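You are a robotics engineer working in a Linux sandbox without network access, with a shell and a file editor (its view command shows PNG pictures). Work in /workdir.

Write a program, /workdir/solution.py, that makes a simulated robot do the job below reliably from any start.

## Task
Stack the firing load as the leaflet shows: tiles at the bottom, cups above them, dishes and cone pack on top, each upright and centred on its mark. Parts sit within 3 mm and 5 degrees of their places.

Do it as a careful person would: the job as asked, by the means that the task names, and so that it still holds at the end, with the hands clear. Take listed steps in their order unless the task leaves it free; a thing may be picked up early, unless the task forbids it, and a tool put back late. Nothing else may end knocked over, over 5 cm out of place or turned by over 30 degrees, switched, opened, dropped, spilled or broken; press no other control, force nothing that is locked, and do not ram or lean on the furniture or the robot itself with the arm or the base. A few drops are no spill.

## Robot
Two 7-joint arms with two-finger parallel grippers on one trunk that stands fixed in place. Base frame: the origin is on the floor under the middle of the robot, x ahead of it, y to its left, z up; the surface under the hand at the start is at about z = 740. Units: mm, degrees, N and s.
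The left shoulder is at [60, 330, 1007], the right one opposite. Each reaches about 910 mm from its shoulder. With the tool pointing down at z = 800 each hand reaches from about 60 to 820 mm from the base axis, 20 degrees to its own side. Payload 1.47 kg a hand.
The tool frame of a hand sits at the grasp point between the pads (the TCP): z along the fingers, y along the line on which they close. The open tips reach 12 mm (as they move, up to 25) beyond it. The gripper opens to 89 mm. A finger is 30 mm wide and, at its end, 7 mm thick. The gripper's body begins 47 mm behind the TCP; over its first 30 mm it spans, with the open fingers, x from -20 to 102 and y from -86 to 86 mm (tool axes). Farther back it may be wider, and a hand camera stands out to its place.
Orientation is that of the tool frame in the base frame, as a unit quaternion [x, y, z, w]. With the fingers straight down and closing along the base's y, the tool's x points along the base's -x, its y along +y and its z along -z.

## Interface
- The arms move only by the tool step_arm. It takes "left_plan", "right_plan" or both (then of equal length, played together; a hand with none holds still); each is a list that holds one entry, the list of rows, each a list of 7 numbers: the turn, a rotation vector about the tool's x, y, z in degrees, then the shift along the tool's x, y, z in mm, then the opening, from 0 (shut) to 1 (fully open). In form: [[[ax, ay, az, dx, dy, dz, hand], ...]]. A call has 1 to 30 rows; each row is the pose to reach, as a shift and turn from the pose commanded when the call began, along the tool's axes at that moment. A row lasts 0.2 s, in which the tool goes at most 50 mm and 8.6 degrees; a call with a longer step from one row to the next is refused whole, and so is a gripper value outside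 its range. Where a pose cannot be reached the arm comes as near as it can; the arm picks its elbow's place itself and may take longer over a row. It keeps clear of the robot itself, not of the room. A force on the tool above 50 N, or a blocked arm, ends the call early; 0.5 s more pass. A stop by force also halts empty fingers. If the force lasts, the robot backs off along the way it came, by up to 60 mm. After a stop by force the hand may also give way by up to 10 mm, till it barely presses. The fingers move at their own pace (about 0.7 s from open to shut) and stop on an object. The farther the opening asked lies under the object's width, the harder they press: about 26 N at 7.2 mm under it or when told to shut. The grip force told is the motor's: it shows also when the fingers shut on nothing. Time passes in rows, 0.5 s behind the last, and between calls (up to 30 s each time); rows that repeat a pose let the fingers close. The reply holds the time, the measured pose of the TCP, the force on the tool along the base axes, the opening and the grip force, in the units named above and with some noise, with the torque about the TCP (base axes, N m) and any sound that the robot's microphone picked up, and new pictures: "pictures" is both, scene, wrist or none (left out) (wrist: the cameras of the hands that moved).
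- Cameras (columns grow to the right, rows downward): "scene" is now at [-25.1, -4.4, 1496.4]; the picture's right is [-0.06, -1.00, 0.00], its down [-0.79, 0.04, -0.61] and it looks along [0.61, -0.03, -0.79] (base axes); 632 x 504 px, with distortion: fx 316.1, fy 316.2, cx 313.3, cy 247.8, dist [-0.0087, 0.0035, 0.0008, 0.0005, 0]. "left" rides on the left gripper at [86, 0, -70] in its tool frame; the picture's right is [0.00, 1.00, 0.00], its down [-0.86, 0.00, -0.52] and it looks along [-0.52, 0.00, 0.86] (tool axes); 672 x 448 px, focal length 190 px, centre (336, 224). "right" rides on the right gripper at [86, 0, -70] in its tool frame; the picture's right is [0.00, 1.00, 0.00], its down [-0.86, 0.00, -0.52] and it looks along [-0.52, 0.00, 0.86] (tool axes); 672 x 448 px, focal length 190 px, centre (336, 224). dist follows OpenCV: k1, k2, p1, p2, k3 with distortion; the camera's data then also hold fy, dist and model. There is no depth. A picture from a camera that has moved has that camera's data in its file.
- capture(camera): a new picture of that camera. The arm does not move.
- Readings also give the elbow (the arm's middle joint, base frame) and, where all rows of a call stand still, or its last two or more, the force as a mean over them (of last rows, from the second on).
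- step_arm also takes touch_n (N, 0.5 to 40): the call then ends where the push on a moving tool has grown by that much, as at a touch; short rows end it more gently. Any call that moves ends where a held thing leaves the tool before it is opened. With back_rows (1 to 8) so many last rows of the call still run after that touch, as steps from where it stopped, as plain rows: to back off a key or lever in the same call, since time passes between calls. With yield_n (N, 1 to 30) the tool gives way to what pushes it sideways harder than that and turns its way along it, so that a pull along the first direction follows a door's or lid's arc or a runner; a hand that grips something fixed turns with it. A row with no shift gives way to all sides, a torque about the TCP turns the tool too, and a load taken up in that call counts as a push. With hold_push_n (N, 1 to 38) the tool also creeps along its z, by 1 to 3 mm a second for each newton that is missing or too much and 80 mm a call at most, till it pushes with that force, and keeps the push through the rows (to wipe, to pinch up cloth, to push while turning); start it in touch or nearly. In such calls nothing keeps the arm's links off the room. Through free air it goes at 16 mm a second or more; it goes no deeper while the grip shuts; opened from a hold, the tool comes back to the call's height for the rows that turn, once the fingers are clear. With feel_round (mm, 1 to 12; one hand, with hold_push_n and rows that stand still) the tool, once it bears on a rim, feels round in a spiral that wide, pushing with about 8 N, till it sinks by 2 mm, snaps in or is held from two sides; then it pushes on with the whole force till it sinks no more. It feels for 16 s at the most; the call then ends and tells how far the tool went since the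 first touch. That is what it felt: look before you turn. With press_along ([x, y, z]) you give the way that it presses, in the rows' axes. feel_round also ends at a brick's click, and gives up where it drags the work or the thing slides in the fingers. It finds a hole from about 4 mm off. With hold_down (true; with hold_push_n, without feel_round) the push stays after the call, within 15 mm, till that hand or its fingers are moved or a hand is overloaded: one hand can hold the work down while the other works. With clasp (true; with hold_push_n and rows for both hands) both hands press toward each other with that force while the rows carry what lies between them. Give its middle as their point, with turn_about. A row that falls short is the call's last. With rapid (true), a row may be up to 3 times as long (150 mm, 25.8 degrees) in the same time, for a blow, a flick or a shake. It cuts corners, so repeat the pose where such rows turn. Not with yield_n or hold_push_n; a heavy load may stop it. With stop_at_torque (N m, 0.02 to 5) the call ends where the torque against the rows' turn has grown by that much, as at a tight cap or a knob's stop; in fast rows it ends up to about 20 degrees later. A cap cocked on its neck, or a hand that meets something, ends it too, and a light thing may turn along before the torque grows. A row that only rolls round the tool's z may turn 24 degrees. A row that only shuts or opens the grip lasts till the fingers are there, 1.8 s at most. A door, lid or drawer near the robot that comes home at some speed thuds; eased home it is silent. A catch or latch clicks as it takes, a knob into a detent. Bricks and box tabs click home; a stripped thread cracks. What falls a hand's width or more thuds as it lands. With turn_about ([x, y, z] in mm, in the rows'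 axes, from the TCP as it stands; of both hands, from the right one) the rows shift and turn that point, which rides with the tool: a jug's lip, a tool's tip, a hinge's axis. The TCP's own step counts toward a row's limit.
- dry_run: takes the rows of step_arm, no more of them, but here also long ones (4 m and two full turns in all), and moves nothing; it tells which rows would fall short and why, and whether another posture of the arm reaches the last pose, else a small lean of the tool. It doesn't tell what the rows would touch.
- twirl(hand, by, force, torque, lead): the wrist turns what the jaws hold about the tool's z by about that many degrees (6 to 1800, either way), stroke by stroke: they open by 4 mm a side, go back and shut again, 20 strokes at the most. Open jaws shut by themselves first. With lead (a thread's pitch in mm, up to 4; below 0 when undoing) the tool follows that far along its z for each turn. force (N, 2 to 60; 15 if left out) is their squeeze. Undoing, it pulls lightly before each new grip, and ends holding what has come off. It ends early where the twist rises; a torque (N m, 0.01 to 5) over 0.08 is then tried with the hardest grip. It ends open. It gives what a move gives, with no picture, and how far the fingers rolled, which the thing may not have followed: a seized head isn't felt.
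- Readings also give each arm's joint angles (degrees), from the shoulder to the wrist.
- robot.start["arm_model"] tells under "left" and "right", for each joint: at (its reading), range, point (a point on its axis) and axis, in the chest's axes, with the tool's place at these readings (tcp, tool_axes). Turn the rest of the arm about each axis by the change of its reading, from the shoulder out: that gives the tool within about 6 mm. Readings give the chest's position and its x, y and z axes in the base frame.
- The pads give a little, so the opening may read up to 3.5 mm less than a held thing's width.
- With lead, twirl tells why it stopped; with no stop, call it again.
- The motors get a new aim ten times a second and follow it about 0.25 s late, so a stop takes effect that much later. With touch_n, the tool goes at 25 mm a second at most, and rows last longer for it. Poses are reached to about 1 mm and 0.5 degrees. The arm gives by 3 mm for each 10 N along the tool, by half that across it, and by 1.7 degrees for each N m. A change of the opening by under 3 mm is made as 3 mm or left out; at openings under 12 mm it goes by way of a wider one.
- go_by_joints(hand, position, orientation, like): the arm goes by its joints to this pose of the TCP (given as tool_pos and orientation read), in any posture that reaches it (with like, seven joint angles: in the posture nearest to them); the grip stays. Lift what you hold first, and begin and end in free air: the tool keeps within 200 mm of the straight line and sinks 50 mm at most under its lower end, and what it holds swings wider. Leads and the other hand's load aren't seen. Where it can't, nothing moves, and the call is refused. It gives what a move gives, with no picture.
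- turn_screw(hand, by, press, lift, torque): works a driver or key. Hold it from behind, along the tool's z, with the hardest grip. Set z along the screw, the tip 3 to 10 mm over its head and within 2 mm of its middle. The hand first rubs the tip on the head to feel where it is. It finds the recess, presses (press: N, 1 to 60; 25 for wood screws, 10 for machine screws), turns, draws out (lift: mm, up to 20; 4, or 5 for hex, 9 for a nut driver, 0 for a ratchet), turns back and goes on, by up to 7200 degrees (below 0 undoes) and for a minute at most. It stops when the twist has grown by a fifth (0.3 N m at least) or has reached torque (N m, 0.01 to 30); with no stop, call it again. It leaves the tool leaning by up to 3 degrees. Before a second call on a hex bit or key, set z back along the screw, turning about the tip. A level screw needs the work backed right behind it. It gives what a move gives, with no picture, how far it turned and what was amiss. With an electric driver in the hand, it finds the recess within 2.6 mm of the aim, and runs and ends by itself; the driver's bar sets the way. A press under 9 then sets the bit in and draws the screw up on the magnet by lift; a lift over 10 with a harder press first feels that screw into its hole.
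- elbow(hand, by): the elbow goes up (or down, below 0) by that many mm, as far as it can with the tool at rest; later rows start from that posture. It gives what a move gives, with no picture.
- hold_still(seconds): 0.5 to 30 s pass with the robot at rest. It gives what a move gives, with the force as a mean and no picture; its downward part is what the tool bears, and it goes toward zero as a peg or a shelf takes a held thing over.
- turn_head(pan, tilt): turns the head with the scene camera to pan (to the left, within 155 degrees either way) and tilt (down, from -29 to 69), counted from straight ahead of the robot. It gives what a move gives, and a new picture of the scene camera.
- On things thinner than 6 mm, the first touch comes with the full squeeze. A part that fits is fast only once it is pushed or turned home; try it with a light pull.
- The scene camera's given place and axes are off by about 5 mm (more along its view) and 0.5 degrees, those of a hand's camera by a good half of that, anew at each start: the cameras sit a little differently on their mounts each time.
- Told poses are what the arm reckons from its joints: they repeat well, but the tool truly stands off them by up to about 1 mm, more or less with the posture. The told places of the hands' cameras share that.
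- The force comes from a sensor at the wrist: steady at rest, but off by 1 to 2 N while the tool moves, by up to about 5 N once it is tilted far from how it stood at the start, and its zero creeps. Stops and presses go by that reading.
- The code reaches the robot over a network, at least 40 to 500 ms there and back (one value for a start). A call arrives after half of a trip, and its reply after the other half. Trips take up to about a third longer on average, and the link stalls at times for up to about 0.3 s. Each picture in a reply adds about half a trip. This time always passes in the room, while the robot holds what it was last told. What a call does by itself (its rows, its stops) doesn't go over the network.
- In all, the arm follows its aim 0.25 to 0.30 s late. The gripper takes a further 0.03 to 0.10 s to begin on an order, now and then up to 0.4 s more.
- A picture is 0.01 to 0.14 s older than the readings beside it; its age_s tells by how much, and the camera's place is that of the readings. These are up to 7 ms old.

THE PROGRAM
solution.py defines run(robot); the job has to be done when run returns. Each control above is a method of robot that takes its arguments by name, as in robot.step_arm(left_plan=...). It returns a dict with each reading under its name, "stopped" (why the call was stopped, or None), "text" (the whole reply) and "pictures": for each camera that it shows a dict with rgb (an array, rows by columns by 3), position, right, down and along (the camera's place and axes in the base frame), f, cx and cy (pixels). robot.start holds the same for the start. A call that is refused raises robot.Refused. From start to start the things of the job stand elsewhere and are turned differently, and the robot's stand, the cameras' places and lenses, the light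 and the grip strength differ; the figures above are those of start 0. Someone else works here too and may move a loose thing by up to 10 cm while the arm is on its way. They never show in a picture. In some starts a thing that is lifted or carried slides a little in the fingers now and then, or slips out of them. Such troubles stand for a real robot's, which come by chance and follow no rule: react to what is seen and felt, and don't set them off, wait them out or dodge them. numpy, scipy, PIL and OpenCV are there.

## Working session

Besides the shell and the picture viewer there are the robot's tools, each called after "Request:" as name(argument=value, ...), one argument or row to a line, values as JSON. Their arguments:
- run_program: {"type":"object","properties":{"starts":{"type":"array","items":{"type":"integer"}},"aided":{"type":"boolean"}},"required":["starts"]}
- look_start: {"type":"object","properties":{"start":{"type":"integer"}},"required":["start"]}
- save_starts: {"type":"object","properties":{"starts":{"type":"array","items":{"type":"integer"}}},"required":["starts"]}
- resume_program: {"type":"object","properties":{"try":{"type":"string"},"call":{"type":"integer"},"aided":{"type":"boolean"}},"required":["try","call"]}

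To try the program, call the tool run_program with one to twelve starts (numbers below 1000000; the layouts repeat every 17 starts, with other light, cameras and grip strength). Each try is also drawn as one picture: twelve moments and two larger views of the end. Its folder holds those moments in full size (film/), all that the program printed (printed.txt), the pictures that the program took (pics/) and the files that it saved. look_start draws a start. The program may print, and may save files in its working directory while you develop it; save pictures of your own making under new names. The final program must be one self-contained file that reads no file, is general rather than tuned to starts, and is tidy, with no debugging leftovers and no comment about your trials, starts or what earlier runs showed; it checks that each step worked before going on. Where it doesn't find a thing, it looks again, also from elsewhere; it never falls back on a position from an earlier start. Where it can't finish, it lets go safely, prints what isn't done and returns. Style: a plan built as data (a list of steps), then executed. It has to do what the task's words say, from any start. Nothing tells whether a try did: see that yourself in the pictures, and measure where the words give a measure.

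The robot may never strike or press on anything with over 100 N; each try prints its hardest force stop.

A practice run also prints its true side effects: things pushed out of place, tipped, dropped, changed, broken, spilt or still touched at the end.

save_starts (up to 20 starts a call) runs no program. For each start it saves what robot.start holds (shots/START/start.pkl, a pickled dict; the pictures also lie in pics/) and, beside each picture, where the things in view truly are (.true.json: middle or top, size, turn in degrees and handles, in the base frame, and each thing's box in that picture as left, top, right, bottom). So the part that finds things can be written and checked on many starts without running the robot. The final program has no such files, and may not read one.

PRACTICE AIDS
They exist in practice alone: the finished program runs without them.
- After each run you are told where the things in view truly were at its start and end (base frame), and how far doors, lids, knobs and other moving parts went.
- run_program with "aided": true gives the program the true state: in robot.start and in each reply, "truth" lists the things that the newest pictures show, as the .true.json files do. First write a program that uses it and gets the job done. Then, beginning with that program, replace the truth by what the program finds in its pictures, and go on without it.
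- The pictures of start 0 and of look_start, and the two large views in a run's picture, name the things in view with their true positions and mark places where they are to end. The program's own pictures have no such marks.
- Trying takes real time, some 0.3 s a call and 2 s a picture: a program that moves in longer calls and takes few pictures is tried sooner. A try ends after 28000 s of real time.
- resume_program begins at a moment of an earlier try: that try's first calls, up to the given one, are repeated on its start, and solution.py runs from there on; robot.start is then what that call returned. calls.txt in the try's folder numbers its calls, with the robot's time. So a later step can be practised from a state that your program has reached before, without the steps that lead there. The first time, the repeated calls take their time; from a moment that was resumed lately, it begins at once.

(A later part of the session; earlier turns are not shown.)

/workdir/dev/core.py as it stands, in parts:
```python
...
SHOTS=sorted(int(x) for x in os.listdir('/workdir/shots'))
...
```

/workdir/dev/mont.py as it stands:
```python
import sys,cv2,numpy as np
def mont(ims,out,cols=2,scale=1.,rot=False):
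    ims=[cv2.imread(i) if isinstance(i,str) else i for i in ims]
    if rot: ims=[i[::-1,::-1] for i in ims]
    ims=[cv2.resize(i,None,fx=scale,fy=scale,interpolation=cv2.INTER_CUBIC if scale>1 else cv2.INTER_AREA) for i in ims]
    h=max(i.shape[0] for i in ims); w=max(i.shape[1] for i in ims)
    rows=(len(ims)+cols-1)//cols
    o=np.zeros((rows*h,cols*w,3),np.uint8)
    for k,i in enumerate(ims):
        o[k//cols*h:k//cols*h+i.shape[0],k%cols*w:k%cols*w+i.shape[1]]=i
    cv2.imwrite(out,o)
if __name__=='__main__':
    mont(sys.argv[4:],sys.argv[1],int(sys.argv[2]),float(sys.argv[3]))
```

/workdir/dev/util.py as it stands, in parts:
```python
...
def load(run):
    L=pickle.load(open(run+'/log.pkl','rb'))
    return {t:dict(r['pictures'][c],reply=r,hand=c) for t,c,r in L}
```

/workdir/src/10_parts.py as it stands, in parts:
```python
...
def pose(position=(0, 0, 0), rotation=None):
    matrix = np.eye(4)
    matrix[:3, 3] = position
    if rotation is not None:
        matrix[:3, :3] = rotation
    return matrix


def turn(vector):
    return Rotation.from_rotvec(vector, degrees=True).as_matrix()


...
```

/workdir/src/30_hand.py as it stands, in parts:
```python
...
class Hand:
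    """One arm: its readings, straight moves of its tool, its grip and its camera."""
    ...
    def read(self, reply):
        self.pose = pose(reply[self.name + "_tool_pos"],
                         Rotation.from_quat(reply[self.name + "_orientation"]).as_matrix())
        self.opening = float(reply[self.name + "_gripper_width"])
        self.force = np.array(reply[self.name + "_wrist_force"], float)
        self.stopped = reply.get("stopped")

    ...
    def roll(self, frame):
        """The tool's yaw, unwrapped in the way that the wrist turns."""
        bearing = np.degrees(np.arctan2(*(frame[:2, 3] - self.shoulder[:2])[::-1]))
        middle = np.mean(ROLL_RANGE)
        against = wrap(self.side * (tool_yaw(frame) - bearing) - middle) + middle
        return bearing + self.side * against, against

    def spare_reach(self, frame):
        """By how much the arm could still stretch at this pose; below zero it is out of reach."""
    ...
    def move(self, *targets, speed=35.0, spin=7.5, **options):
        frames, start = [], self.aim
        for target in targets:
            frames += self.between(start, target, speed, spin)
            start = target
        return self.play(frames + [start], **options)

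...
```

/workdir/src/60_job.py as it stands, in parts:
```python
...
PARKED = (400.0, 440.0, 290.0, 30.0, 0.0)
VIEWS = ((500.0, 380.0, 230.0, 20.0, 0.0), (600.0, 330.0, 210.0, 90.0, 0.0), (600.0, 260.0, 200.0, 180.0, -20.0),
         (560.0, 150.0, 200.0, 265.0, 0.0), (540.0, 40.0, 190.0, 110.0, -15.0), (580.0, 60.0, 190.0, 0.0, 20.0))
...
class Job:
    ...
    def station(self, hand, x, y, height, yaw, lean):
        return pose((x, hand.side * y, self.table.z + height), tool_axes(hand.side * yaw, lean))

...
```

```bash
cd /workdir; cat src/60_job.py dev/dbg.py dev/build.py dev/core.py dev/snaps.py
```

```text
# ------------------------------------------------------------------------------------------
# The job
# ------------------------------------------------------------------------------------------

@dataclass(frozen=True)
class Step:
    """Put a part of this kind on the uppermost shelf, at this spot in the shelf's axes."""
    kind: Kind
    spot: tuple
    words: str


PLAN = [
    Step(TILE, RINGS[0], "the first tile on the bottom shelf"),
    Step(TILE, RINGS[1], "the second tile on the bottom shelf"),
    Step(SHORT_PROP, PEGS[0], "the first short prop on its peg"),
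    Step(SHORT_PROP, PEGS[1], "the second short prop on its peg"),
    Step(SHORT_PROP, PEGS[2], "the third short prop on its peg"),
    Step(SHELF, (0.0, 0.0), "the middle shelf on the short props"),
    Step(CUP, RINGS[0], "the first cup on the middle shelf"),
    Step(CUP, RINGS[1], "the second cup on the middle shelf"),
    Step(TALL_PROP, PEGS[0], "the first tall prop on its spigot"),
    Step(TALL_PROP, PEGS[1], "the second tall prop on its spigot"),
    Step(TALL_PROP, PEGS[2], "the third tall prop on its spigot"),
    Step(SHELF, (0.0, 0.0), "the top shelf on the tall props"),
    Step(CONES, RECTANGLE, "the cone pack on the top shelf"),
    Step(DISH, RINGS[0], "the first dish on the top shelf"),
    Step(DISH, RINGS[1], "the second dish on the top shelf"),
]

# Poses of the left tool (x, y, height over the table, yaw, lean); the right one's are mirrored.
PARKED = (400.0, 440.0, 290.0, 30.0, 0.0)
VIEWS = ((500.0, 380.0, 230.0, 20.0, 0.0), (600.0, 330.0, 210.0, 90.0, 0.0), (600.0, 260.0, 200.0, 180.0, -20.0),
         (560.0, 150.0, 200.0, 265.0, 0.0), (540.0, 40.0, 190.0, 110.0, -15.0), (580.0, 60.0, 190.0, 0.0, 20.0))
ATTEMPTS = 6


class Job:
    def __init__(self, robot):
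        self.robot = robot
        self.hands = [Hand(robot, "left"), Hand(robot, "right")]
        self.table = Table()
        self.shelves = []       # of the stack, from the bottom
        self.props = []         # on the uppermost shelf

    # Moving about

    def station(self, hand, x, y, height, yaw, lean):
        return pose((x, hand.side * y, self.table.z + height), tool_axes(hand.side * yaw, lean))

    def travel(self, hand, target):
        hand.go(*way(hand, target, Relief(self.table, [hand.held])))

    def park(self, hand):
        parked = self.station(hand, *PARKED)
        if gap(hand.pose, parked) > 5:
            self.travel(hand, parked)

    def make_room(self, hand):
        for other in self.hands:
            if other is not hand:
                self.park(other)

    # Looking round

    def look_round(self, views):
        pictures = []
        for hand in self.hands:
            self.make_room(hand)
            for view in views:
                self.travel(hand, self.station(hand, *view))
                pictures.append(hand.look())
        return pictures

    def prepare(self):
        pictures = self.look_round(VIEWS)
        self.table.things = truth_things(self.robot)  # DBG
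        shelves = [t for t in self.table.things if isinstance(t.kind, Shelf)]
        self.table.z = calibrate(pictures, shelves, self.table.things, self.table.z)
        base = next(t for t in shelves if t.kind is BASE)
        base.stacked = True
        self.shelves = [base]

    def measure(self, thing, pictures, span, match=0.5):
        """Brings a standing thing's pose up to date; False if it isn't about there."""
        found = fit(thing.kind, thing.pose, pictures, spans=(span, span, span / 2), others=self.table.others(thing))
        note("measure", thing.kind.name, found.pose[:3, 3], yaw_of(found.pose), "moved", found.pose[:3, 3] - thing.pose[:3, 3], found.match, found.seen)  # DBG
        snap(thing.kind, found.pose, pictures, self.table.others(thing))  # DBG
        if found.good(match, 0.2):
            thing.pose = found.pose
        return found.good(match, 0.2)

    def measure_stack(self, pictures):
        """Measures the uppermost shelf, and takes what stands on it along."""
        shelf = self.shelves[-1]
        before = shelf.pose
        if not self.measure(shelf, pictures, 4.0):
            raise Setback("the stack is not where it was")
        for thing in self.table.others(shelf):
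            if thing.stacked:
                thing.pose = shelf.pose @ inverse(before) @ thing.pose

    # One part from here to there

    def place_of(self, step):
        shelf = self.shelves[-1]
        height = shelf.kind.height + (self.props[0].kind.shoulder if step.kind is SHELF else 0.0)
        return shelf.pose @ pose((*step.spot, height))

    def choose(self, step):
        target = self.place_of(step)
        options = [(best_route(self.hands, t.kind, t.pose, target, Relief(self.table, [t])), t)
                   for t in self.table.things if t.kind is step.kind and not t.stacked]
        return min(options, key=lambda option: option[0].cost)

    def pick(self, thing, route):
        hand, kind = route.hand, thing.kind
        against = route.pick_yaw - yaw_of(thing.pose)

        def grip():
            return grip_pose(kind, thing.pose, yaw_of(thing.pose) + against, route.lean)

        self.make_room(hand)
        hand.asked = kind.grip_width + 2 * kind.room
        self.travel(hand, shifted(grip(), hover_height(kind) * UP))
        if not self.measure(thing, [hand.look()], 8.0):
            raise Setback(f"the {kind.name} is not where it was")
        hand.go(shifted(grip(), (hover_height(kind) - HOVER / 2) * UP), speed=12.0)
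        if not hand.move(grip(), speed=5.0, touch_n=4.0):
            raise Setback(f"the fingers met something on the way down to the {kind.name}")
        if not self.measure(thing, [hand.look()], 4.0):
            raise Setback(f"the {kind.name} is not between the fingers")
        if gap(hand.pose, grip()) > 1.2:
            hand.settle(grip(), 0.8)
        hand.grip(0.0)
        note("gripped", hand.opening, hand.force, inverse(hand.pose)[:3] @ thing.pose[:, 3])  # DBG
        if abs(hand.opening - kind.grip_width) > 4.0:
            raise Setback(f"the fingers did not close on the {kind.name} as they should")
        self.measure(thing, [hand.look()], 2.0)
        hand.held, hand.in_hand = thing, inverse(hand.pose) @ thing.pose
        note("in hand", hand.in_hand[:3, 3])  # DBG

    def check_hold(self, hand, picture):
        thing = hand.held
        axes = hand.pose[:3, :3]
        twists = np.array([[*axes[:, 0], 0, 0, 0], [*axes[:, 2], 0, 0, 0], [0, 0, 0, *axes[:, 1]]])
        found = fit(thing.kind, hand.pose @ hand.in_hand, [picture], twists, (6.0, 6.0, 8.0))
        now = inverse(hand.pose) @ found.pose
        note("hold", thing.kind.name, now[:3, 3] - hand.in_hand[:3, 3], turn_between(hand.in_hand, now), found.match, found.seen, hand.opening)  # DBG
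        snap(thing.kind, found.pose, [picture])  # DBG
        thing.pose = hand.pose @ hand.in_hand

    def tool_for(self, hand, target, yaw):
        """The tool's pose, about that yaw, at which what it holds stands at the target."""
        period = hand.held.kind.symmetry
        tool = target @ inverse(hand.in_hand)
        by = wrap(yaw - tool_yaw(tool))
        if period:
            by = period * round(by / period)
        return target @ upright(0, 0, 0, by) @ inverse(hand.in_hand)

    def carry_out(self, step):
        route, thing = self.choose(step)
        hand, kind = route.hand, thing.kind
        note("=====", step.words, hand.name, route.cost, route.lean, route.pick_yaw, route.place_yaw)  # DBG
        if not np.isfinite(route.cost):
            raise Setback("no route")
        self.pick(thing, route)
        hand.go(shifted(hand.aim, 15.0 * UP), speed=8.0)

        def tool(height):
            return shifted(self.tool_for(hand, self.place_of(step), route.place_yaw), height * UP)

        engage = 15.0 if kind is SHELF else PEG_HEIGHT if isinstance(kind, Prop) else 0.0
        self.travel(hand, tool(engage + 20.0))
        picture = hand.look()
        self.check_hold(hand, picture)
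        if kind is not SHELF:
            self.measure_stack([picture])
        hand.settle(tool(engage + 3.0))
        picture = hand.look()
        self.check_hold(hand, picture)
        if kind is not SHELF:
            self.measure_stack([picture])
        note("aligned", hand.pose[:3, 3] - tool(0)[:3, 3], hand.force)  # DBG
        hand.move(shifted(hand.aim, -(engage + 6.0) * UP), speed=1.2, touch_n=3.0)
        note("down", hand.pose[:3, 3] - tool(0)[:3, 3], hand.force)  # DBG
        thing.pose = self.place_of(step)
        hand.grip(kind.grip_width + 2 * kind.room)
        hand.held = None
        hand.go(shifted(hand.aim, hover_height(kind) * UP), speed=12.0)
        picture = hand.look()
        target = thing.pose
        self.measure(thing, [picture], 4.0)
        thing.stacked = True
        if kind is SHELF:
            self.shelves.append(thing)
            self.props = []
        elif isinstance(kind, Prop):
            self.props.append(thing)


def run(robot):
    job = Job(robot)
    job.prepare()
    for step in PLAN:
        job.carry_out(step)
    for hand in job.hands:
        job.park(hand)


# ---- development aids
import pickle as _pk
_LOG=[]; _SNAPS=[]
np.set_printoptions(precision=2,suppress=True,linewidth=200)
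def note(*a):
    print(*[('%.2f'%x if isinstance(x,(float,np.floating)) else x) for x in a],flush=True)
def snap(kind,frame,pictures,others=()):
    pic=pictures[-1]; size=260
    u,v=pic.project(apply(frame,[0,0,kind.height/2]))
    half=min(260,int(max(20,1.3*np.abs(pic.project(apply(frame,np.vstack([s.corners() for s in kind.solids])))-(u,v)).max())))
    s=size/(2*half); u0,v0=u-half,v-half
    im=cv2.warpAffine(np.ascontiguousarray(pic.rgb[:,:,::-1]),np.array([[s,0,-u0*s],[0,s,-v0*s]]),(size,size),flags=cv2.INTER_CUBIC)
    t=Trace(pic,kind,frame,others,3.)
    if len(t.local):
        off,w=t.peaks(1.)
        for p,o,ww in zip(t.pixels,off,w):
            q=np.clip((p-(u0,v0))*s,-999,999)
            cv2.circle(im,(int(q[0]*16),int(q[1]*16)),14,(0,255,0) if abs(o)<.9 and ww>.3 else (0,0,255),-1,cv2.LINE_AA,4)
    im=np.ascontiguousarray(im[::-1,::-1]); _SNAPS.append(im)
    cv2.putText(im,'%d p%s'%(len(_SNAPS)-1,getattr(pic,'index','')),(2,14),0,.5,(0,255,255),1)
    print('   snap',len(_SNAPS)-1,'pic',getattr(pic,'index',''))
_KINDS={'bottom kiln shelf':BASE,'slotted kiln shelf':SHELF,'short kiln prop':SHORT_PROP,'tall kiln prop':TALL_PROP,'unfired pink tile':TILE,'unfired teal cup':CUP,'unfired yellow dish':DISH,'cone pack':CONES}
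def truth_things(robot):
    return [Thing(_KINDS[t['name']],upright(t['centre'][0],t['centre'][1],740,t['yaw'] if _KINDS[t['name']].symmetry else 0)) for t in robot.start['truth']]
_look=Hand.look
def _logged_look(self):
    p=_look(self); p.index=len(_LOG)
    _LOG.append(dict(hand=self.name,tool=self.pose.copy(),opening=self.opening,told=p.told,focal=p.focal,mount=self.mount.copy(),
        png=cv2.imencode('.png',p.rgb)[1],held=self.held.kind.name if self.held else None,in_hand=self.in_hand,
        things=[(t.kind.name,t.pose.copy(),t.stacked) for t in _JOB[0].table.things],z=_JOB[0].table.z))
    return p
Hand.look=_logged_look
_JOB=[]
_init=Job.__init__
def _job_init(self,robot):
    _JOB.append(self); _init(self,robot)
Job.__init__=_job_init
_run=run
def run(robot):
    import traceback,time
    t0=time.process_time()
    try: _run(robot)
    except Exception: print(traceback.format_exc())
    finally:
        print('cpu',round(time.process_time()-t0),'pictures',len(_LOG))
        _pk.dump(dict(log=_LOG,snaps=[cv2.imencode('.jpg',s)[1] for s in _SNAPS]),open('log.pkl','wb'))
import glob,sys
src=''.join(open(f).read() for f in sorted(glob.glob('/workdir/src/*.py')))
if 'final' in sys.argv:
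    src=''.join(l for l in src.splitlines(True) if not l.rstrip().endswith('# DBG'))
else:
    src+=open('/workdir/dev/dbg.py').read()
    for a in sys.argv[1:]: src+='\n'+open(a).read()
open('/workdir/solution.py','w').write(src)
compile(src,'solution.py','exec')
print(len(src.splitlines()),'lines')
import glob,sys,os
_ns=globals()
for _f in sorted(glob.glob('/workdir/src/*.py')):
    exec(compile(open(_f).read(),_f,'exec'),_ns)
import pickle
sys.path.insert(0,'/workdir/dev')
from mont import mont
def overlay(pic,kind,frame,others=(),half=None,size=396,flip=True):
    u,v=pic.project(apply(frame,[0,0,kind.height/2]))
    if half is None: half=int(max(20,1.25*np.abs(pic.project(apply(frame,np.vstack([s.corners() for s in kind.solids])))-(u,v)).max()))
    half=min(half,300)
    s=size/(2*half); u0,v0=u-half,v-half
    M=np.array([[s,0,-u0*s],[0,s,-v0*s]])
    im=cv2.warpAffine(np.ascontiguousarray(pic.rgb[:,:,::-1]),M,(size,size),flags=cv2.INTER_CUBIC)
    t=Trace(pic,kind,frame,others,3.)
    if len(t.local):
        off,w=t.peaks(1.)
        for p,o,ww in zip(t.pixels,off,w):
            q=(p-(u0,v0))*s
            cv2.circle(im,(int(q[0]*16),int(q[1]*16)),20,(0,255,0) if abs(o)<.9 and ww>.4 else (0,0,255),-1,cv2.LINE_AA,4)
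    return np.ascontiguousarray(im[::-1,::-1]) if flip else im
import json
KINDS={'bottom kiln shelf':BASE,'slotted kiln shelf':SHELF,'short kiln prop':SHORT_PROP,'tall kiln prop':TALL_PROP,'unfired pink tile':TILE,'unfired teal cup':CUP,'unfired yellow dish':DISH,'cone pack':CONES}
def true_things(s):
    from lay import truth
    return [Thing(KINDS[t['name']],upright(t['centre'][0],t['centre'][1],740,t['yaw'])) for t in truth(s)]
class FakeRobot:
    def __init__(s,start): s.start=start
def start_pics(s):
    d=pickle.load(open(f'/workdir/shots/{s}/start.pkl','rb')); r=FakeRobot(d)
    return [Hand(r,h).picture(d['pictures'][h]) for h in('left','right')]+[Picture(d['pictures']['scene'],np.zeros(6))]
SHOTS=sorted(int(x) for x in os.listdir('/workdir/shots'))
np.set_printoptions(precision=2,suppress=True,linewidth=200)
def note(*a): print(*[('%.2f'%x if isinstance(x,(float,np.floating)) else x) for x in a],flush=True)
def snap(*a,**k): pass
BYNAME={k.name:k for k in KIT}
def load_log(run):
    d=pickle.load(open(run+'/log.pkl','rb')); r=FakeRobot(pickle.load(open('/workdir/shots/0/start.pkl','rb')))
    H={h:Hand(r,h) for h in('left','right')}; out=[]
    for i,e in enumerate(d['log']):
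        h=H[e['hand']]; h.pose,h.opening=e['tool'],e['opening']; T=e['told']
        p=h.picture(dict(rgb=cv2.imdecode(e['png'],1),f=e['focal'][0],cx=336,cy=224,position=T[:3,3],right=T[:3,0],down=T[:3,1],along=T[:3,2]))
        p.entry=e; p.index=i; p.things=[Thing(BYNAME[n],P,s) for n,P,s in e['things']]; out.append(p); h.mount[:]=e['mount']
    return out,H
import sys,pickle,cv2; sys.path.insert(0,'/workdir/dev')
from mont import mont
d=pickle.load(open(sys.argv[1]+'/log.pkl','rb'))
ims=[]
for a in sys.argv[2:]:
    if a[0]=='p': ims.append(cv2.imdecode(d['log'][int(a[1:])]['png'],1)[::-1,::-1,::-1])
    elif '-' in a: ims+=[cv2.imdecode(s,1) for s in d['snaps'][int(a.split('-')[0]):int(a.split('-')[1])+1]]
    else: ims.append(cv2.imdecode(d['snaps'][int(a)],1))
mont(ims,'/workdir/dev/a.png',min(len(ims),2 if sys.argv[2][0]=='p' else 6),1)
```

```bash
cd /workdir; ls runs/007_start0; tail -30 runs/007_start0/printed.txt | cut -c1-220; tail -12 runs/007_start0/calls.txt | cut -c1-300; cat dev/lay.py dev/mont.py; python3 -c "
import pickle
d=pickle.load(open('shots/0/start.pkl','rb'))
print(d.keys()); print(d['arm_model'])"
```

```text
calls.txt
film
film.png
log.pkl
pics
printed.txt
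solution.py
measure slotted shelf [639.12 -73.43 781.74] 88.05 moved [0.47 0.12 0.  ] 0.88 0.57
   snap 60 pic 58
aligned [-0.45 -0.33  2.8 ] [-0.1  0.2 -0.4]
right stopped: stopped in row 6 (right hand): the force on the tool changed by as much as was asked; the commanded pose now lies on the row's line, as far along as the tool got [640.3 -14.5 831.3] [0.  0.5 0.3]
down [-0.25 -0.53 -2.3 ] [0.  0.5 0.3]
measure cup [639.39 -13.53 791.74] 88.05 moved [-1.73  0.94  0.  ] 0.86 0.83
   snap 61 pic 59
===== the first tall prop on its spigot right 0.09 0.00 0.00 358.05
right fell short [ 95.7  -69.9    8.45   0.    -0.11 -12.06]
Traceback (most recent call last):
  File "solution.py", line 1140, in run
    try: _run(robot)
         ~~~~^^^^^^^
  File "solution.py", line 1094, in run
    job.carry_out(step)
    ~~~~~~~~~~~~~^^^^^^
  File "solution.py", line 1055, in carry_out
    self.pick(thing, route)
    ~~~~~~~~~^^^^^^^^^^^^^^
  File "solution.py", line 1012, in pick
    self.travel(hand, shifted(grip(), hover_height(kind) * UP))
    ~~~~~~~~~~~^^^^^^^^^^^^^^^^^^^^^^^^^^^^^^^^^^^^^^^^^^^^^^^^
  File "solution.py", line 939, in travel
    hand.go(*way(hand, target, Relief(self.table, [hand.held])))
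    ~~~~~~~^^^^^^^^^^^^^^^^^^^^^^^^^^^^^^^^^^^^^^^^^^^^^^^^^^^^^
  File "solution.py", line 727, in go
    raise Setback(f"the {self.name} hand stopped on its way: {self.stopped}")
<run_path>.Setback: the right hand stopped on its way: it fell short

cpu 9 pictures 60
158 296.6 s step_arm
159 296.8 s capture
160 298.2 s step_arm
161 302.0 s step_arm
162 302.1 s capture
163 303.8 s step_arm
164 304.2 s capture
165 306.4 s step_arm
166 307.9 s step_arm
167 309.6 s step_arm
168 309.7 s capture
169 313.1 s step_arm
import json,glob,pickle,numpy as np,cv2
def truth(s):
    T={}
    for c in ['scene','left','right']:
        for t in json.load(open(f'shots/{s}/pics/000_{c}.true.json'))['things']:
            T[(t['name'],tuple(t['centre']))]=t
    return sorted(T.values(),key=lambda t:t['name'])
if __name__=='__main__':
  tiles=[]
  for s in range(17):
    T=truth(s)
    print('---',s,len(T))
    for t in T: print('  ',t['name'],t['centre'],t['size'],t['yaw'],t['tilt'], [k for k in t if k not in('name','centre','size','yaw','tilt','foot_top_z','box')] or '')
import sys,cv2,numpy as np
def mont(ims,out,cols=2,scale=1.,rot=False):
    ims=[cv2.imread(i) if isinstance(i,str) else i for i in ims]
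    if rot: ims=[i[::-1,::-1] for i in ims]
    ims=[cv2.resize(i,None,fx=scale,fy=scale,interpolation=cv2.INTER_CUBIC if scale>1 else cv2.INTER_AREA) for i in ims]
    h=max(i.shape[0] for i in ims); w=max(i.shape[1] for i in ims)
    rows=(len(ims)+cols-1)//cols
    o=np.zeros((rows*h,cols*w,3),np.uint8)
    for k,i in enumerate(ims):
        o[k//cols*h:k//cols*h+i.shape[0],k%cols*w:k%cols*w+i.shape[1]]=i
    cv2.imwrite(out,o)
if __name__=='__main__':
    mont(sys.argv[4:],sys.argv[1],int(sys.argv[2]),float(sys.argv[3]))
dict_keys(['stopped', 'text', 'time', 'left_tool_pos', 'left_orientation', 'left_wrist_force', 'left_wrist_torque', 'left_gripper_width', 'left_grasp_force', 'left_joint angles', 'left_elbow', 'right_tool_pos', 'right_orientation', 'right_wrist_force', 'right_wrist_torque', 'right_gripper_width', 'right_grasp_force', 'right_joint angles', 'right_elbow', 'chest position', 'chest axes', 'head pan, tilt', 'pictures', 'arm_model'])
{'left': {'at': [66.21, -22.72, -42.36, 115.82, -15.22, 81.68, -151.59], 'range': [[-175.0, 175.0], [-116.0, 118.0], [-175.0, 175.0], [-3.0, 181.0], [-175.0, 175.0], [-95.0, 178.0], [-175.0, 175.0]], 'point': [[60.0, 330.0, 0.0], [60.0, 330.0, 0.0], [14.4, 433.5, 270.3], [61.2, 415.1, 285.3], [378.5, 266.6, 309.6], [378.5, 266.6, 309.6], [445.3, 230.4, 212.6]], 'axis': [[0.0, 0.0, -1.0], [0.9151, 0.4033, 0.0], [0.1558, -0.3534, -0.9224], [0.4256, 0.8667, -0.2602], [-0.8703, 0.4708, 0.1448], [0.4757, 0.8796, -0.0005], [0.0003, 0.0004, 1.0]], 'slides': [False, False, False, False, False, False, False], 'tcp': [445.2, 230.3, 62.8], 'tool_axes': [[-1.0, -0.0001, 0.0003], [-0.0001, 1.0, -0.0004], [-0.0003, -0.0004, -1.0]]}, 'right': {'at': [81.99, -26.12, -49.32, 121.37, -20.03, 77.12, -139.61], 'range': [[-175.0, 175.0], [-116.0,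 118.0], [-175.0, 175.0], [-3.0, 181.0], [-175.0, 175.0], [-95.0, 178.0], [-175.0, 175.0]], 'point': [[60.0, -330.0, 0.0], [60.0, -330.0, 0.0], [42.0, -457.7, 263.1], [85.7, -432.9, 278.1], [369.7, -226.3, 273.0], [369.7, -226.3, 273.0], [427.6, -177.1, 176.0]], 'axis': [[0.0, 0.0, 1.0], [-0.9902, 0.1394, 0.0], [-0.0614, -0.436, 0.8979], [-0.5505, 0.7651, 0.3339], [0.7428, 0.6315, -0.2223], [-0.6477, 0.7619, -0.0001], [0.0005, 0.0002, -1.0]], 'slides': [False, False, False, False, False, False, False], 'tcp': [427.7, -177.0, 26.2], 'tool_axes': [[-1.0, 0.0003, -0.0005], [0.0003, 1.0, 0.0002], [0.0005, 0.0002, -1.0]]}}
```

View /workdir/start0/pics/000_scene.png

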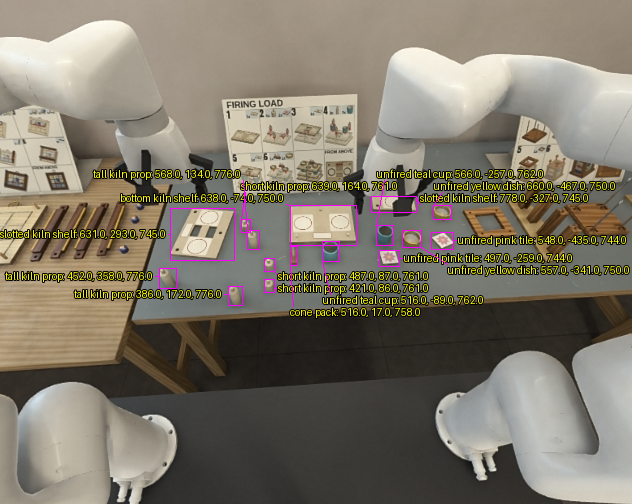

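```bash
cd /workdir; cp solution.py dev/last_solution.py; cat > solution.py <<'E'
import numpy as np
def run(robot):
    s=robot.start
    print({k:v for k,v in s.items() if k not in('pictures','arm_model','truth')})
    r=robot.capture(camera='scene')
E
ls runs/007_start0/film
```

```text
00_0s.png
01_22s.png
02_42s.png
03_60s.png
04_84s.png
05_101s.png
06_131s.png
07_159s.png
08_191s.png
09_231s.png
10_276s.png
11_313s.png
```

Request:
resume_program(
  try="007_start0",
  call=169,
)

```text
start 0: the program ran to its end; ended at 313 s after 1 calls; force stops 0; side effects: none; picture: runs/008_start0/film.png
truly, at the start (base frame, mm): bottom kiln shelf middle [638.0, -74.0, 750.0], turned 88.0 degrees; unfired pink tile middle [497.0, -259.0, 744.0], turned 92.0 degrees; unfired pink tile middle [548.0, -435.0, 744.0], turned -68.0 degrees; short kiln prop middle [639.0, 164.0, 761.0], turned 167.0 degrees; short kiln prop middle [487.0, 87.0, 761.0], turned -170.0 degrees; short kiln prop middle [421.0, 86.0, 761.0], turned -56.0 degrees; slotted kiln shelf middle [631.0, 293.0, 745.0], turned -11.0 degrees; unfired teal cup middle [516.0, -89.0, 762.0], turned -83.0 degrees; unfired teal cup middle [566.0, -257.0, 762.0], turned 107.0 degrees; tall kiln prop middle [386.0, 172.0, 776.0], turned -58.0 degrees; tall kiln prop middle [452.0, 358.0, 776.0], turned 141.0 degrees; tall kiln prop middle [568.0, 134.0, 776.0], turned -58.0 degrees; slotted kiln shelf middle [778.0, -327.0, 745.0], turned -5.0 degrees; unfired yellow dish middle [557.0, -341.0, 750.0], turned -26.0 degrees; unfired yellow dish middle [660.0, -467.0, 750.0], turned -46.0 degrees; cone pack middle [516.0, 17.0, 758.0], turned 1.0 degrees
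truly, at the end (base frame, mm): bottom kiln shelf middle [638.0, -74.0, 750.0], turned 88.0 degrees; unfired pink tile middle [641.0, -15.0, 758.0], turned 88.0 degrees; unfired pink tile middle [635.0, -134.0, 758.0], turned -2.0 degrees; short kiln prop middle [692.0, -75.0, 775.0], turned -179.0 degrees; short kiln prop middle [581.0, -149.0, 775.0], turned -172.0 degrees; short kiln prop middle [586.0, 6.0, 775.0], turned -58.0 degrees; slotted kiln shelf middle [631.0, 293.0, 745.0], turned -11.0 degrees; unfired teal cup middle [635.0, -133.0, 812.0], turned -84.0 degrees; unfired teal cup middle [640.0, -14.0, 812.0], turned 105.0 degrees; tall kiln prop middle [386.0, 172.0, 776.0], turned -58.0 degrees; tall kiln prop middle [452.0, 358.0, 776.0], turned 141.0 degrees; tall kiln prop middle [568.0, 134.0, 776.0], turned -58.0 degrees; slotted kiln shelf middle [638.0, -74.0, 785.0], turned 88.0 degrees; unfired yellow dish middle [557.0, -341.0, 750.0], turned -26.0 degrees; unfired yellow dish middle [660.0, -467.0, 750.0], turned -46.0 degrees; cone pack middle [516.0, 17.0, 758.0], turned 1.0 degrees
{'stopped': None, 'text': "time: 313.1\nleft_tool_pos: [399.9, 439.8, 1029.1]\nleft_orientation: [-0.259, 0.966, 0.0, 0.0]\nleft_wrist_force: [0.1, 0.6, -0.1]\nleft_wrist_torque: [-0.08, 0.0, 0.01]\nleft_gripper_width: 42.5\nleft_grasp_force: 0.0\nleft_joint angles: [51.6, -44.5, -50.8, 127.4, -33.0, 85.3, -136.5]\nleft_elbow: [-21.2, 497.9, 1239.0]\nright_tool_pos: [481.8, 102.1, 867.6]\nright_orientation: [0.105, 0.994, 0.0, 0.001]\nright_wrist_force: [-0.2, -0.1, 0.0]\nright_wrist_torque: [0.02, -0.03, 0.0]\nright_gripper_width: 41.9\nright_grasp_force: 0.1\nright_joint angles: [175.5, -75.8, -88.4, 85.8, -76.1, 92.6, -86.1]\nright_elbow: [347.1, -300.1, 1080.0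]\nright hand out of reach, approached as far as the arm can: row 10 (row 10: joint 1 at its end (1 is at the shoulder); short by 14.0 mm and 2.0 degrees)\nright joints allow a turn about the tool's z of: [260.0, -90.0]\nchest position: [-0.2, 0.0, 1007.0]\nchest axes: [[1.0, 0.0, 0.0], [0.0, 1.0, 0.0], [0.0, 0.0, 1.0]]\nhead pan, tilt: [-3.2, 52.2]", 'time': 313.1, 'left_tool_pos': [399.9, 439.8, 1029.1], 'left_orientation': [-0.259, 0.966, 0.0, 0.0], 'left_wrist_force': [0.1, 0.6, -0.1], 'left_wrist_torque': [-0.08, 0.0, 0.01], 'left_gripper_width': 42.5, 'left_grasp_force': 0.0, 'left_joint angles': [51.6, -44.5, -50.8, 127.4, -33.0, 85.3, -136.5], 'left_elbow': [-21.2, 497.9, 1239.0], 'right_tool_pos': [481.8, 102.1, 867.6], 'right_orientation': [0.105, 0.994, 0.0, 0.001], 'right_wrist_force': [-0.2, -0.1, 0.0], 'right_wrist_torque': [0.02, -0.03, 0.0], 'right_gripper_width': 41.9, 'right_grasp_force': 0.1, 'right_joint angles': [175.5, -75.8, -88.4, 85.8, -76.1, 92.6, -86.1], 'right_elbow': [347.1, -300.1, 1080.0], 'right hand out of reach, approached as far as the arm can': 'row 10 (row 10: joint 1 at its end (1 is at the shoulder); short by 14.0 mm and 2.0 degrees)', "right joints allow a turn about the tool's z of": [260.0, -90.0], 'chest position': [-0.2, 0.0, 1007.0], 'chest axes': [[1.0, 0.0, 0.0], [0.0, 1.0, 0.0], [0.0, 0.0, 1.0]], 'head pan, tilt': [-3.2, 52.2]}
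```

```bash
cd /workdir; cp dev/last_solution.py solution.py; cat > dev/ik.py <<'E'
import sys; sys.path.insert(0,'/workdir/dev')
from core import *
d=pickle.load(open('shots/0/start.pkl','rb')); m=d['arm_model']['right']
P=np.array(m['point']); A=np.array(m['axis']); q=m['at']
Rz=lambda a:turn((0,0,a)); Ry=lambda a:turn((0,a,0))
R3=Rz(q[0])@Ry(q[1])@Rz(q[2]); R4=R3@Ry(q[3]); R6=R4@Rz(q[4])@Ry(q[5]); R7=R6@Rz(q[6])
print(R3.T@(P[3]-P[0]), R4.T@(P[4]-P[3]), R6.T@(np.array(m['tcp'])-P[5])); print(R7.T@np.array(m['tool_axes']).T)
for s in SHOTS[:34:3]:
    d=pickle.load(open(f'shots/{s}/start.pkl','rb')); print(s,d['chest position'],d['chest axes'][0],d['left_joint angles'],d['right_joint angles'])
E
python3 dev/ik.py
```

```text
[ 52.44  -0.03 292.98] [-77.59  -0.   342.56] [-75.99   0.   246.84]
[[-1.  0.  0.]
 [-0. -1.  0.]
 [ 0.  0.  1.]]
0 [-0.2, 0.0, 1007.0] [1.0, -0.0002, 0.0] [66.2, -22.7, -42.4, 115.8, -15.2, 81.7, -151.6] [82.0, -26.1, -49.3, 121.4, -20.0, 77.1, -139.6]
3 [-0.1, -0.1, 1006.9] [1.0, -0.0002, 0.0] [38.9, -17.4, -15.1, 123.6, -4.7, 73.3, -154.1] [83.4, -17.0, -49.6, 113.7, -13.2, 77.9, -142.1]
6 [0.0, 0.0, 1007.0] [1.0, -0.0002, 0.0] [76.8, -30.4, -45.4, 123.1, -21.4, 80.1, -140.5] [76.4, -21.8, -44.0, 115.6, -15.2, 80.9, -143.0]
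9 [-0.1, -0.0, 1007.0] [1.0, -0.0002, 0.0] [38.7, -17.1, -14.1, 116.0, -4.2, 80.7, -154.1] [83.5, -26.0, -48.2, 113.8, -19.2, 84.5, -139.7]
12 [0.1, -0.0, 1007.0] [1.0, -0.0002, 0.0] [39.1, -15.6, -14.5, 123.5, -4.1, 71.7, -153.6] [79.6, -32.4, -48.7, 127.1, -24.4, 76.8, -138.4]
15 [-0.1, -0.1, 1007.0] [1.0, -0.0002, 0.0] [36.2, -26.6, -16.9, 128.8, -7.7, 76.9, -157.2] [60.9, -22.0, -22.0, 118.0, -8.1, 82.6, -138.5]
18 [0.0, 0.0, 1007.1] [1.0, -0.0002, 0.0] [68.5, -21.8, -39.3, 121.5, -14.0, 76.2, -145.2] [74.6, -15.0, -42.8, 115.0, -10.4, 76.3, -144.7]
21 [-0.0, 0.1, 1007.3] [1.0, -0.0002, 0.0] [-63.2, -17.7, 45.4, 115.6, 12.8, 77.3, 158.1] [29.7, 9.6, 11.2, 99.1, -2.0, 71.5, -138.6]
24 [0.2, 0.1, 1006.8] [1.0, -0.0002, 0.0] [37.0, -22.5, -15.2, 119.4, -5.8, 82.3, -156.3] [98.0, -45.2, -66.4, 122.4, -41.0, 82.0, -133.2]
27 [0.0, 0.0, 1006.9] [1.0, -0.0002, 0.0] [-50.6, -18.9, 31.1, 115.8, 9.8, 80.7, 157.6] [16.6, 20.8, 23.3, 89.5, -8.5, 71.5, -138.7]
30 [0.0, -0.2, 1006.9] [1.0, -0.0002, 0.0] [120.1, -32.6, -92.6, 105.7, -33.8, 75.4, -143.4] [86.8, -19.5, -51.7, 112.4, -15.5, 80.2, -140.5]
33 [0.2, -0.0, 1007.1] [1.0, -0.0002, 0.0] [89.7, -40.3, -54.0, 126.4, -32.0, 81.7, -131.5] [-40.7, 8.6, 56.6, 108.9, -7.8, 66.4, -161.2]
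```

```bash
cd /workdir; cat > dev/ex4.py <<'E'
def run(robot):
    job=Job(robot)
    last={}
    _read=Hand.read
    def rd(self,reply):
        _read(self,reply); last[self.name]=(reply[self.name+'_joint angles'],reply[self.name+'_elbow'],reply['time'])
    Hand.read=rd
    for hand in job.hands:
        P=job.station(hand,*PARKED)
        print(hand.name,robot.start[hand.name+'_joint angles'])
        try:
            r=robot.go_by_joints(hand=hand.name,position=[float(v) for v in P[:3,3]],orientation=[float(v) for v in Rotation.from_matrix(P[:3,:3]).as_quat()],like=[-100,35,120,120,-25,85,-135])
            hand.read(r); hand.aim=hand.pose; print(' ->',last[hand.name],r['stopped'],hand.pose[:3,3]-P[:3,3])
        except robot.Refused as e: print('refused',e)
    tour=VIEWS+((568,-134,150,0,0),(640,-60,150,100,0),(600,-120,150,200,0),(600,-120,150,320,0),(400,0,150,280,0),(330,300,150,0,0),(330,300,150,300,0),(760,400,150,180,0),(760,400,150,30,0),(500,-200,150,0,0),PARKED)
    for hand in job.hands:
        for v in tour:
            T=job.station(hand,*v)
            ok=hand.move(T)
            print(hand.name,v,ok,'spare %.0f roll %.0f'%(hand.spare_reach(T),hand.roll(T)[1]),last[hand.name])
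E
python3 dev/build.py dev/ex4.py
```

```text
1165 lines
```

Request:
run_program(
  starts=[21,33],
)

```text
start 21: the program ran to its end; ended at 182 s after 46 calls; force stops 0; side effects: none; picture: runs/009_start21/film.png
truly, at the start (base frame, mm): bottom kiln shelf middle [632.0, 173.0, 750.0], turned -77.0 degrees; unfired pink tile middle [448.0, -11.0, 744.0], turned -96.0 degrees; unfired pink tile middle [376.0, -160.0, 744.0], turned 170.0 degrees; short kiln prop middle [486.0, 260.0, 761.0], turned -102.0 degrees; short kiln prop middle [424.0, 275.0, 761.0], turned 96.0 degrees; short kiln prop middle [558.0, 436.0, 761.0], turned -21.0 degrees; slotted kiln shelf middle [680.0, 436.0, 745.0], turned 90.0 degrees; unfired teal cup middle [520.0, 12.0, 762.0], turned 18.0 degrees; unfired teal cup middle [459.0, -128.0, 762.0], turned 33.0 degrees; tall kiln prop middle [386.0, 324.0, 776.0], turned 89.0 degrees; tall kiln prop middle [473.0, 203.0, 776.0], turned -125.0 degrees; tall kiln prop middle [500.0, 359.0, 776.0], turned -78.0 degrees; slotted kiln shelf middle [686.0, -182.0, 745.0], turned -11.0 degrees; unfired yellow dish middle [407.0, -261.0, 750.0], turned 154.0 degrees; unfired yellow dish middle [512.0, -235.0, 750.0], turned -180.0 degrees; cone pack middle [451.0, 115.0, 758.0], turned 19.0 degrees
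truly, at the end (base frame, mm): bottom kiln shelf middle [632.0, 173.0, 750.0], turned -77.0 degrees; unfired pink tile middle [448.0, -11.0, 744.0], turned -96.0 degrees; unfired pink tile middle [376.0, -160.0, 744.0], turned 170.0 degrees; short kiln prop middle [486.0, 260.0, 761.0], turned -102.0 degrees; short kiln prop middle [424.0, 275.0, 761.0], turned 96.0 degrees; short kiln prop middle [558.0, 436.0, 761.0], turned -21.0 degrees; slotted kiln shelf middle [680.0, 436.0, 745.0], turned 90.0 degrees; unfired teal cup middle [520.0, 12.0, 762.0], turned 18.0 degrees; unfired teal cup middle [459.0, -128.0, 762.0], turned 33.0 degrees; tall kiln prop middle [386.0, 324.0, 776.0], turned 89.0 degrees; tall kiln prop middle [473.0, 203.0, 776.0], turned -125.0 degrees; tall kiln prop middle [500.0, 359.0, 776.0], turned -78.0 degrees; slotted kiln shelf middle [686.0, -182.0, 745.0], turned -11.0 degrees; unfired yellow dish middle [407.0, -261.0, 750.0], turned 154.0 degrees; unfired yellow dish middle [512.0, -235.0, 750.0], turned -180.0 degrees; cone pack middle [451.0, 115.0, 758.0], turned 19.0 degrees
, [289.1, 170.2, 1109.0], 92.6)
left (400.0, 440.0, 290.0, 30.0, 0.0) True spare 259 roll 12 ([-106.7, 66.9, 126.1, 124.4, -49.8, 103.1, -120.0], [26.9, 588.9, 1150.1], 97.2)
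right (500.0, 380.0, 230.0, 20.0, 0.0) True spare 226 roll 14 ([-94.7, 41.1, 104.7, 119.5, -41.0, 76.9, -134.4], [95.9, -516.0, 1236.8], 98.8)
right (600.0, 330.0, 210.0, 90.0, 0.0) True spare 148 roll 90 ([-57.0, 30.4, 69.3, 101.1, -30.5, 69.8, -69.3], [191.0, -440.9, 1249.9], 101.6)
right (600.0, 260.0, 200.0, 180.0, -20.0) True spare 236 roll 187 ([-50.8, 7.5, 59.8, 123.9, -16.1, 33.4, 19.3], [136.0, -350.9, 1293.9], 105.0)
right (560.0, 150.0, 200.0, 265.0, 0.0) True spare 159 roll 285 ([-22.3, 18.4, 47.2, 104.8, -15.0, 63.4, 115.5], [192.0, -341.9, 1273.9], 108.2)
right (540.0, 40.0, 190.0, 110.0, -15.0) True spare 187 roll 141 ([-39.2, 39.7, 79.4, 110.5, -38.3, 53.2, -15.8], [243.0, -413.0, 1225.9], 113.3)
right (580.0, 60.0, 190.0, 0.0, 20.0) True spare 190 roll 27 ([-35.3, 46.9, 83.7, 107.9, -69.0, 65.6, -109.3], [268.1, -412.9, 1202.9], 117.3)
right (568, -134, 150, 0, 0) True spare 23 roll 42 ([16.8, 67.7, 68.7, 49.7, -59.6, 89.7, -118.3], [312.0, -203.0, 1100.9], 119.3)
right (640, -60, 150, 100, 0) True spare 13 roll 134 ([13.9, 66.1, 57.7, 43.2, -50.6, 87.8, -30.7], [320.1, -220.0, 1100.1], 123.0)
right (600, -120, 150, 200, 0) True spare 9 roll 240 ([24.1, 64.6, 47.0, 39.6, -41.4, 86.3, 72.1], [299.9, -181.0, 1099.8], 126.6)
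right (600, -120, 150, 320, 0) True spare 9 roll -0 ([21.1, 69.5, 64.0, 38.2, -57.2, 91.2, -165.0], [307.0, -183.9, 1088.1], 134.7)
right (400, 0, 150, 280, 0) True spare 231 roll 324 ([1.8, 8.3, 43.6, 123.0, -7.5, 51.3, 149.6], [138.9, -291.0, 1291.0], 145.4)
right (330, 300, 150, 0, 0) True spare 414 roll 6 ([19.9, -36.3, -13.7, 161.4, -10.2, 54.5, -165.3], [-59.9, -387.0, 1273.1], 154.4)
right (330, 300, 150, 300, 0) True spare 414 roll 306 ([-41.1, -49.4, 46.3, 159.2, 37.3, 65.0, 95.3], [-65.1, -170.8, 1225.0], 164.0)
right (760, 400, 150, 180, 0) True spare 8 roll 174 ([-20.4, 64.9, 45.5, 38.2, -40.2, 86.7, 5.8], [335.9, -393.0, 1098.0], 168.2)
right (760, 400, 150, 30, 0) True spare 8 roll 24 ([-23.2, 67.6, 57.2, 38.5, -51.0, 89.1, -141.8], [336.2, -399.9, 1092.3], 173.0)
right (500, -200, 150, 0, 0) True spare 23 roll 50 ([26.0, 65.3, 62.2, 49.6, -53.7, 87.4, -111.4], [287.9, -167.0, 1107.0], 177.8)
right (400.0, 440.0, 290.0, 30.0, 0.0) True spare 259 roll 12 ([-107.1, 66.6, 126.0, 124.6, -49.4, 102.6, -120.1], [25.0, -587.9, 1152.0], 182.4)

start 33: the program ran to its end; ended at 178 s after 46 calls; force stops 0; side effects: none; picture: runs/009_start33/film.png
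truly, at the start (base frame, mm): bottom kiln shelf middle [550.0, 43.0, 750.0], turned -92.0 degrees; unfired pink tile middle [355.0, 25.0, 744.0], turned -56.0 degrees; unfired pink tile middle [357.0, -170.0, 744.0], turned -67.0 degrees; short kiln prop middle [482.0, 236.0, 761.0], turned 128.0 degrees; short kiln prop middle [431.0, 231.0, 761.0], turned -56.0 degrees; short kiln prop middle [432.0, 149.0, 761.0], turned 38.0 degrees; slotted kiln shelf middle [601.0, 306.0, 745.0], turned -92.0 degrees; unfired teal cup middle [507.0, -112.0, 762.0], turned -117.0 degrees; unfired teal cup middle [555.0, -241.0, 762.0], turned -95.0 degrees; tall kiln prop middle [600.0, -113.0, 776.0], turned -22.0 degrees; tall kiln prop middle [411.0, 384.0, 776.0], turned 60.0 degrees; tall kiln prop middle [346.0, 262.0, 776.0], turned 133.0 degrees; slotted kiln shelf middle [692.0, -325.0, 745.0], turned 80.0 degrees; unfired yellow dish middle [362.0, -365.0, 750.0], turned -139.0 degrees; unfired yellow dish middle [479.0, -266.0, 750.0], turned -70.0 degrees; cone pack middle [428.0, 23.0, 758.0], turned -141.0 degrees
truly, at the end (base frame, mm): bottom kiln shelf middle [550.0, 43.0, 750.0], turned -92.0 degrees; unfired pink tile middle [355.0, 25.0, 744.0], turned -56.0 degrees; unfired pink tile middle [357.0, -170.0, 744.0], turned -67.0 degrees; short kiln prop middle [482.0, 236.0, 761.0], turned 128.0 degrees; short kiln prop middle [431.0, 231.0, 761.0], turned -56.0 degrees; short kiln prop middle [432.0, 149.0, 761.0], turned 38.0 degrees; slotted kiln shelf middle [601.0, 306.0, 745.0], turned -92.0 degrees; unfired teal cup middle [507.0, -112.0, 762.0], turned -117.0 degrees; unfired teal cup middle [555.0, -241.0, 762.0], turned -95.0 degrees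; tall kiln prop middle [600.0, -113.0, 776.0], turned -22.0 degrees; tall kiln prop middle [411.0, 384.0, 776.0], turned 60.0 degrees; tall kiln prop middle [346.0, 262.0, 776.0], turned 133.0 degrees; slotted kiln shelf middle [692.0, -325.0, 745.0], turned 80.0 degrees; unfired yellow dish middle [362.0, -365.0, 750.0], turned -139.0 degrees; unfired yellow dish middle [479.0, -266.0, 750.0], turned -70.0 degrees; cone pack middle [428.0, 23.0, 758.0], turned -141.0 degrees
5], [286.9, 166.0, 1107.1], 88.4)
left (400.0, 440.0, 290.0, 30.0, 0.0) True spare 259 roll 12 ([-107.2, 66.9, 126.1, 124.6, -49.4, 102.6, -120.2], [23.9, 588.1, 1150.0], 93.2)
right (500.0, 380.0, 230.0, 20.0, 0.0) True spare 226 roll 14 ([-94.4, 41.2, 104.4, 119.2, -40.6, 77.2, -134.3], [96.9, -516.0, 1236.2], 94.8)
right (600.0, 330.0, 210.0, 90.0, 0.0) True spare 148 roll 90 ([-56.2, 31.0, 68.9, 100.1, -30.4, 70.8, -69.4], [193.9, -442.0, 1248.1], 97.6)
right (600.0, 260.0, 200.0, 180.0, -20.0) True spare 236 roll 187 ([-50.5, 7.2, 59.4, 124.1, -15.8, 33.0, 19.4], [135.1, -350.0, 1294.0], 101.0)
right (560.0, 150.0, 200.0, 265.0, 0.0) True spare 159 roll 285 ([-22.1, 18.2, 47.0, 105.0, -14.8, 63.0, 115.4], [191.0, -342.1, 1274.1], 104.2)
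right (540.0, 40.0, 190.0, 110.0, -15.0) True spare 187 roll 141 ([-38.7, 39.3, 78.8, 110.1, -37.5, 53.2, -16.2], [243.0, -411.1, 1227.0], 109.2)
right (580.0, 60.0, 190.0, 0.0, 20.0) True spare 190 roll 27 ([-35.1, 47.4, 83.8, 107.7, -69.5, 66.2, -108.9], [269.9, -413.1, 1201.0], 113.2)
right (568, -134, 150, 0, 0) True spare 23 roll 42 ([16.8, 66.8, 67.1, 50.2, -58.1, 88.8, -118.1], [311.9, -203.9, 1104.0], 115.2)
right (640, -60, 150, 100, 0) True spare 13 roll 134 ([14.8, 66.0, 56.0, 42.0, -49.1, 87.8, -31.5], [319.0, -217.0, 1100.2], 118.8)
right (600, -120, 150, 200, 0) True spare 9 roll 240 ([24.4, 64.5, 45.8, 39.4, -40.2, 86.2, 71.7], [298.9, -179.9, 1100.1], 122.5)
right (600, -120, 150, 320, 0) True spare 9 roll -0 ([20.3, 70.7, 68.2, 38.6, -61.2, 92.3, -164.3], [308.9, -186.2, 1085.7], 130.5)
right (400, 0, 150, 280, 0) True spare 231 roll 324 ([1.9, 8.4, 43.5, 122.9, -7.5, 51.2, 149.5], [139.0, -291.0, 1291.0], 141.1)
right (330, 300, 150, 0, 0) True spare 414 roll 6 ([19.8, -36.5, -13.9, 161.3, -9.9, 54.7, -165.9], [-61.1, -387.0, 1273.0], 150.2)
right (330, 300, 150, 300, 0) True spare 414 roll 306 ([-41.8, -49.7, 47.0, 158.9, 37.5, 65.5, 95.2], [-64.0, -168.1, 1223.9], 159.9)
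right (760, 400, 150, 180, 0) True spare 8 roll 174 ([-20.7, 64.8, 46.3, 38.6, -41.0, 86.8, 6.4], [336.0, -393.9, 1099.0], 164.0)
right (760, 400, 150, 30, 0) True spare 8 roll 24 ([-23.4, 67.9, 58.0, 38.2, -51.6, 89.3, -141.8], [336.1, -401.1, 1091.2], 169.0)
right (500, -200, 150, 0, 0) True spare 23 roll 50 ([25.6, 65.6, 63.6, 49.8, -54.9, 87.8, -111.1], [288.9, -168.1, 1107.1], 173.8)
right (400.0, 440.0, 290.0, 30.0, 0.0) True spare 259 roll 12 ([-106.5, 67.0, 126.0, 124.2, -49.8, 103.3, -120.1], [26.9, -589.1, 1150.0], 178.4)
```

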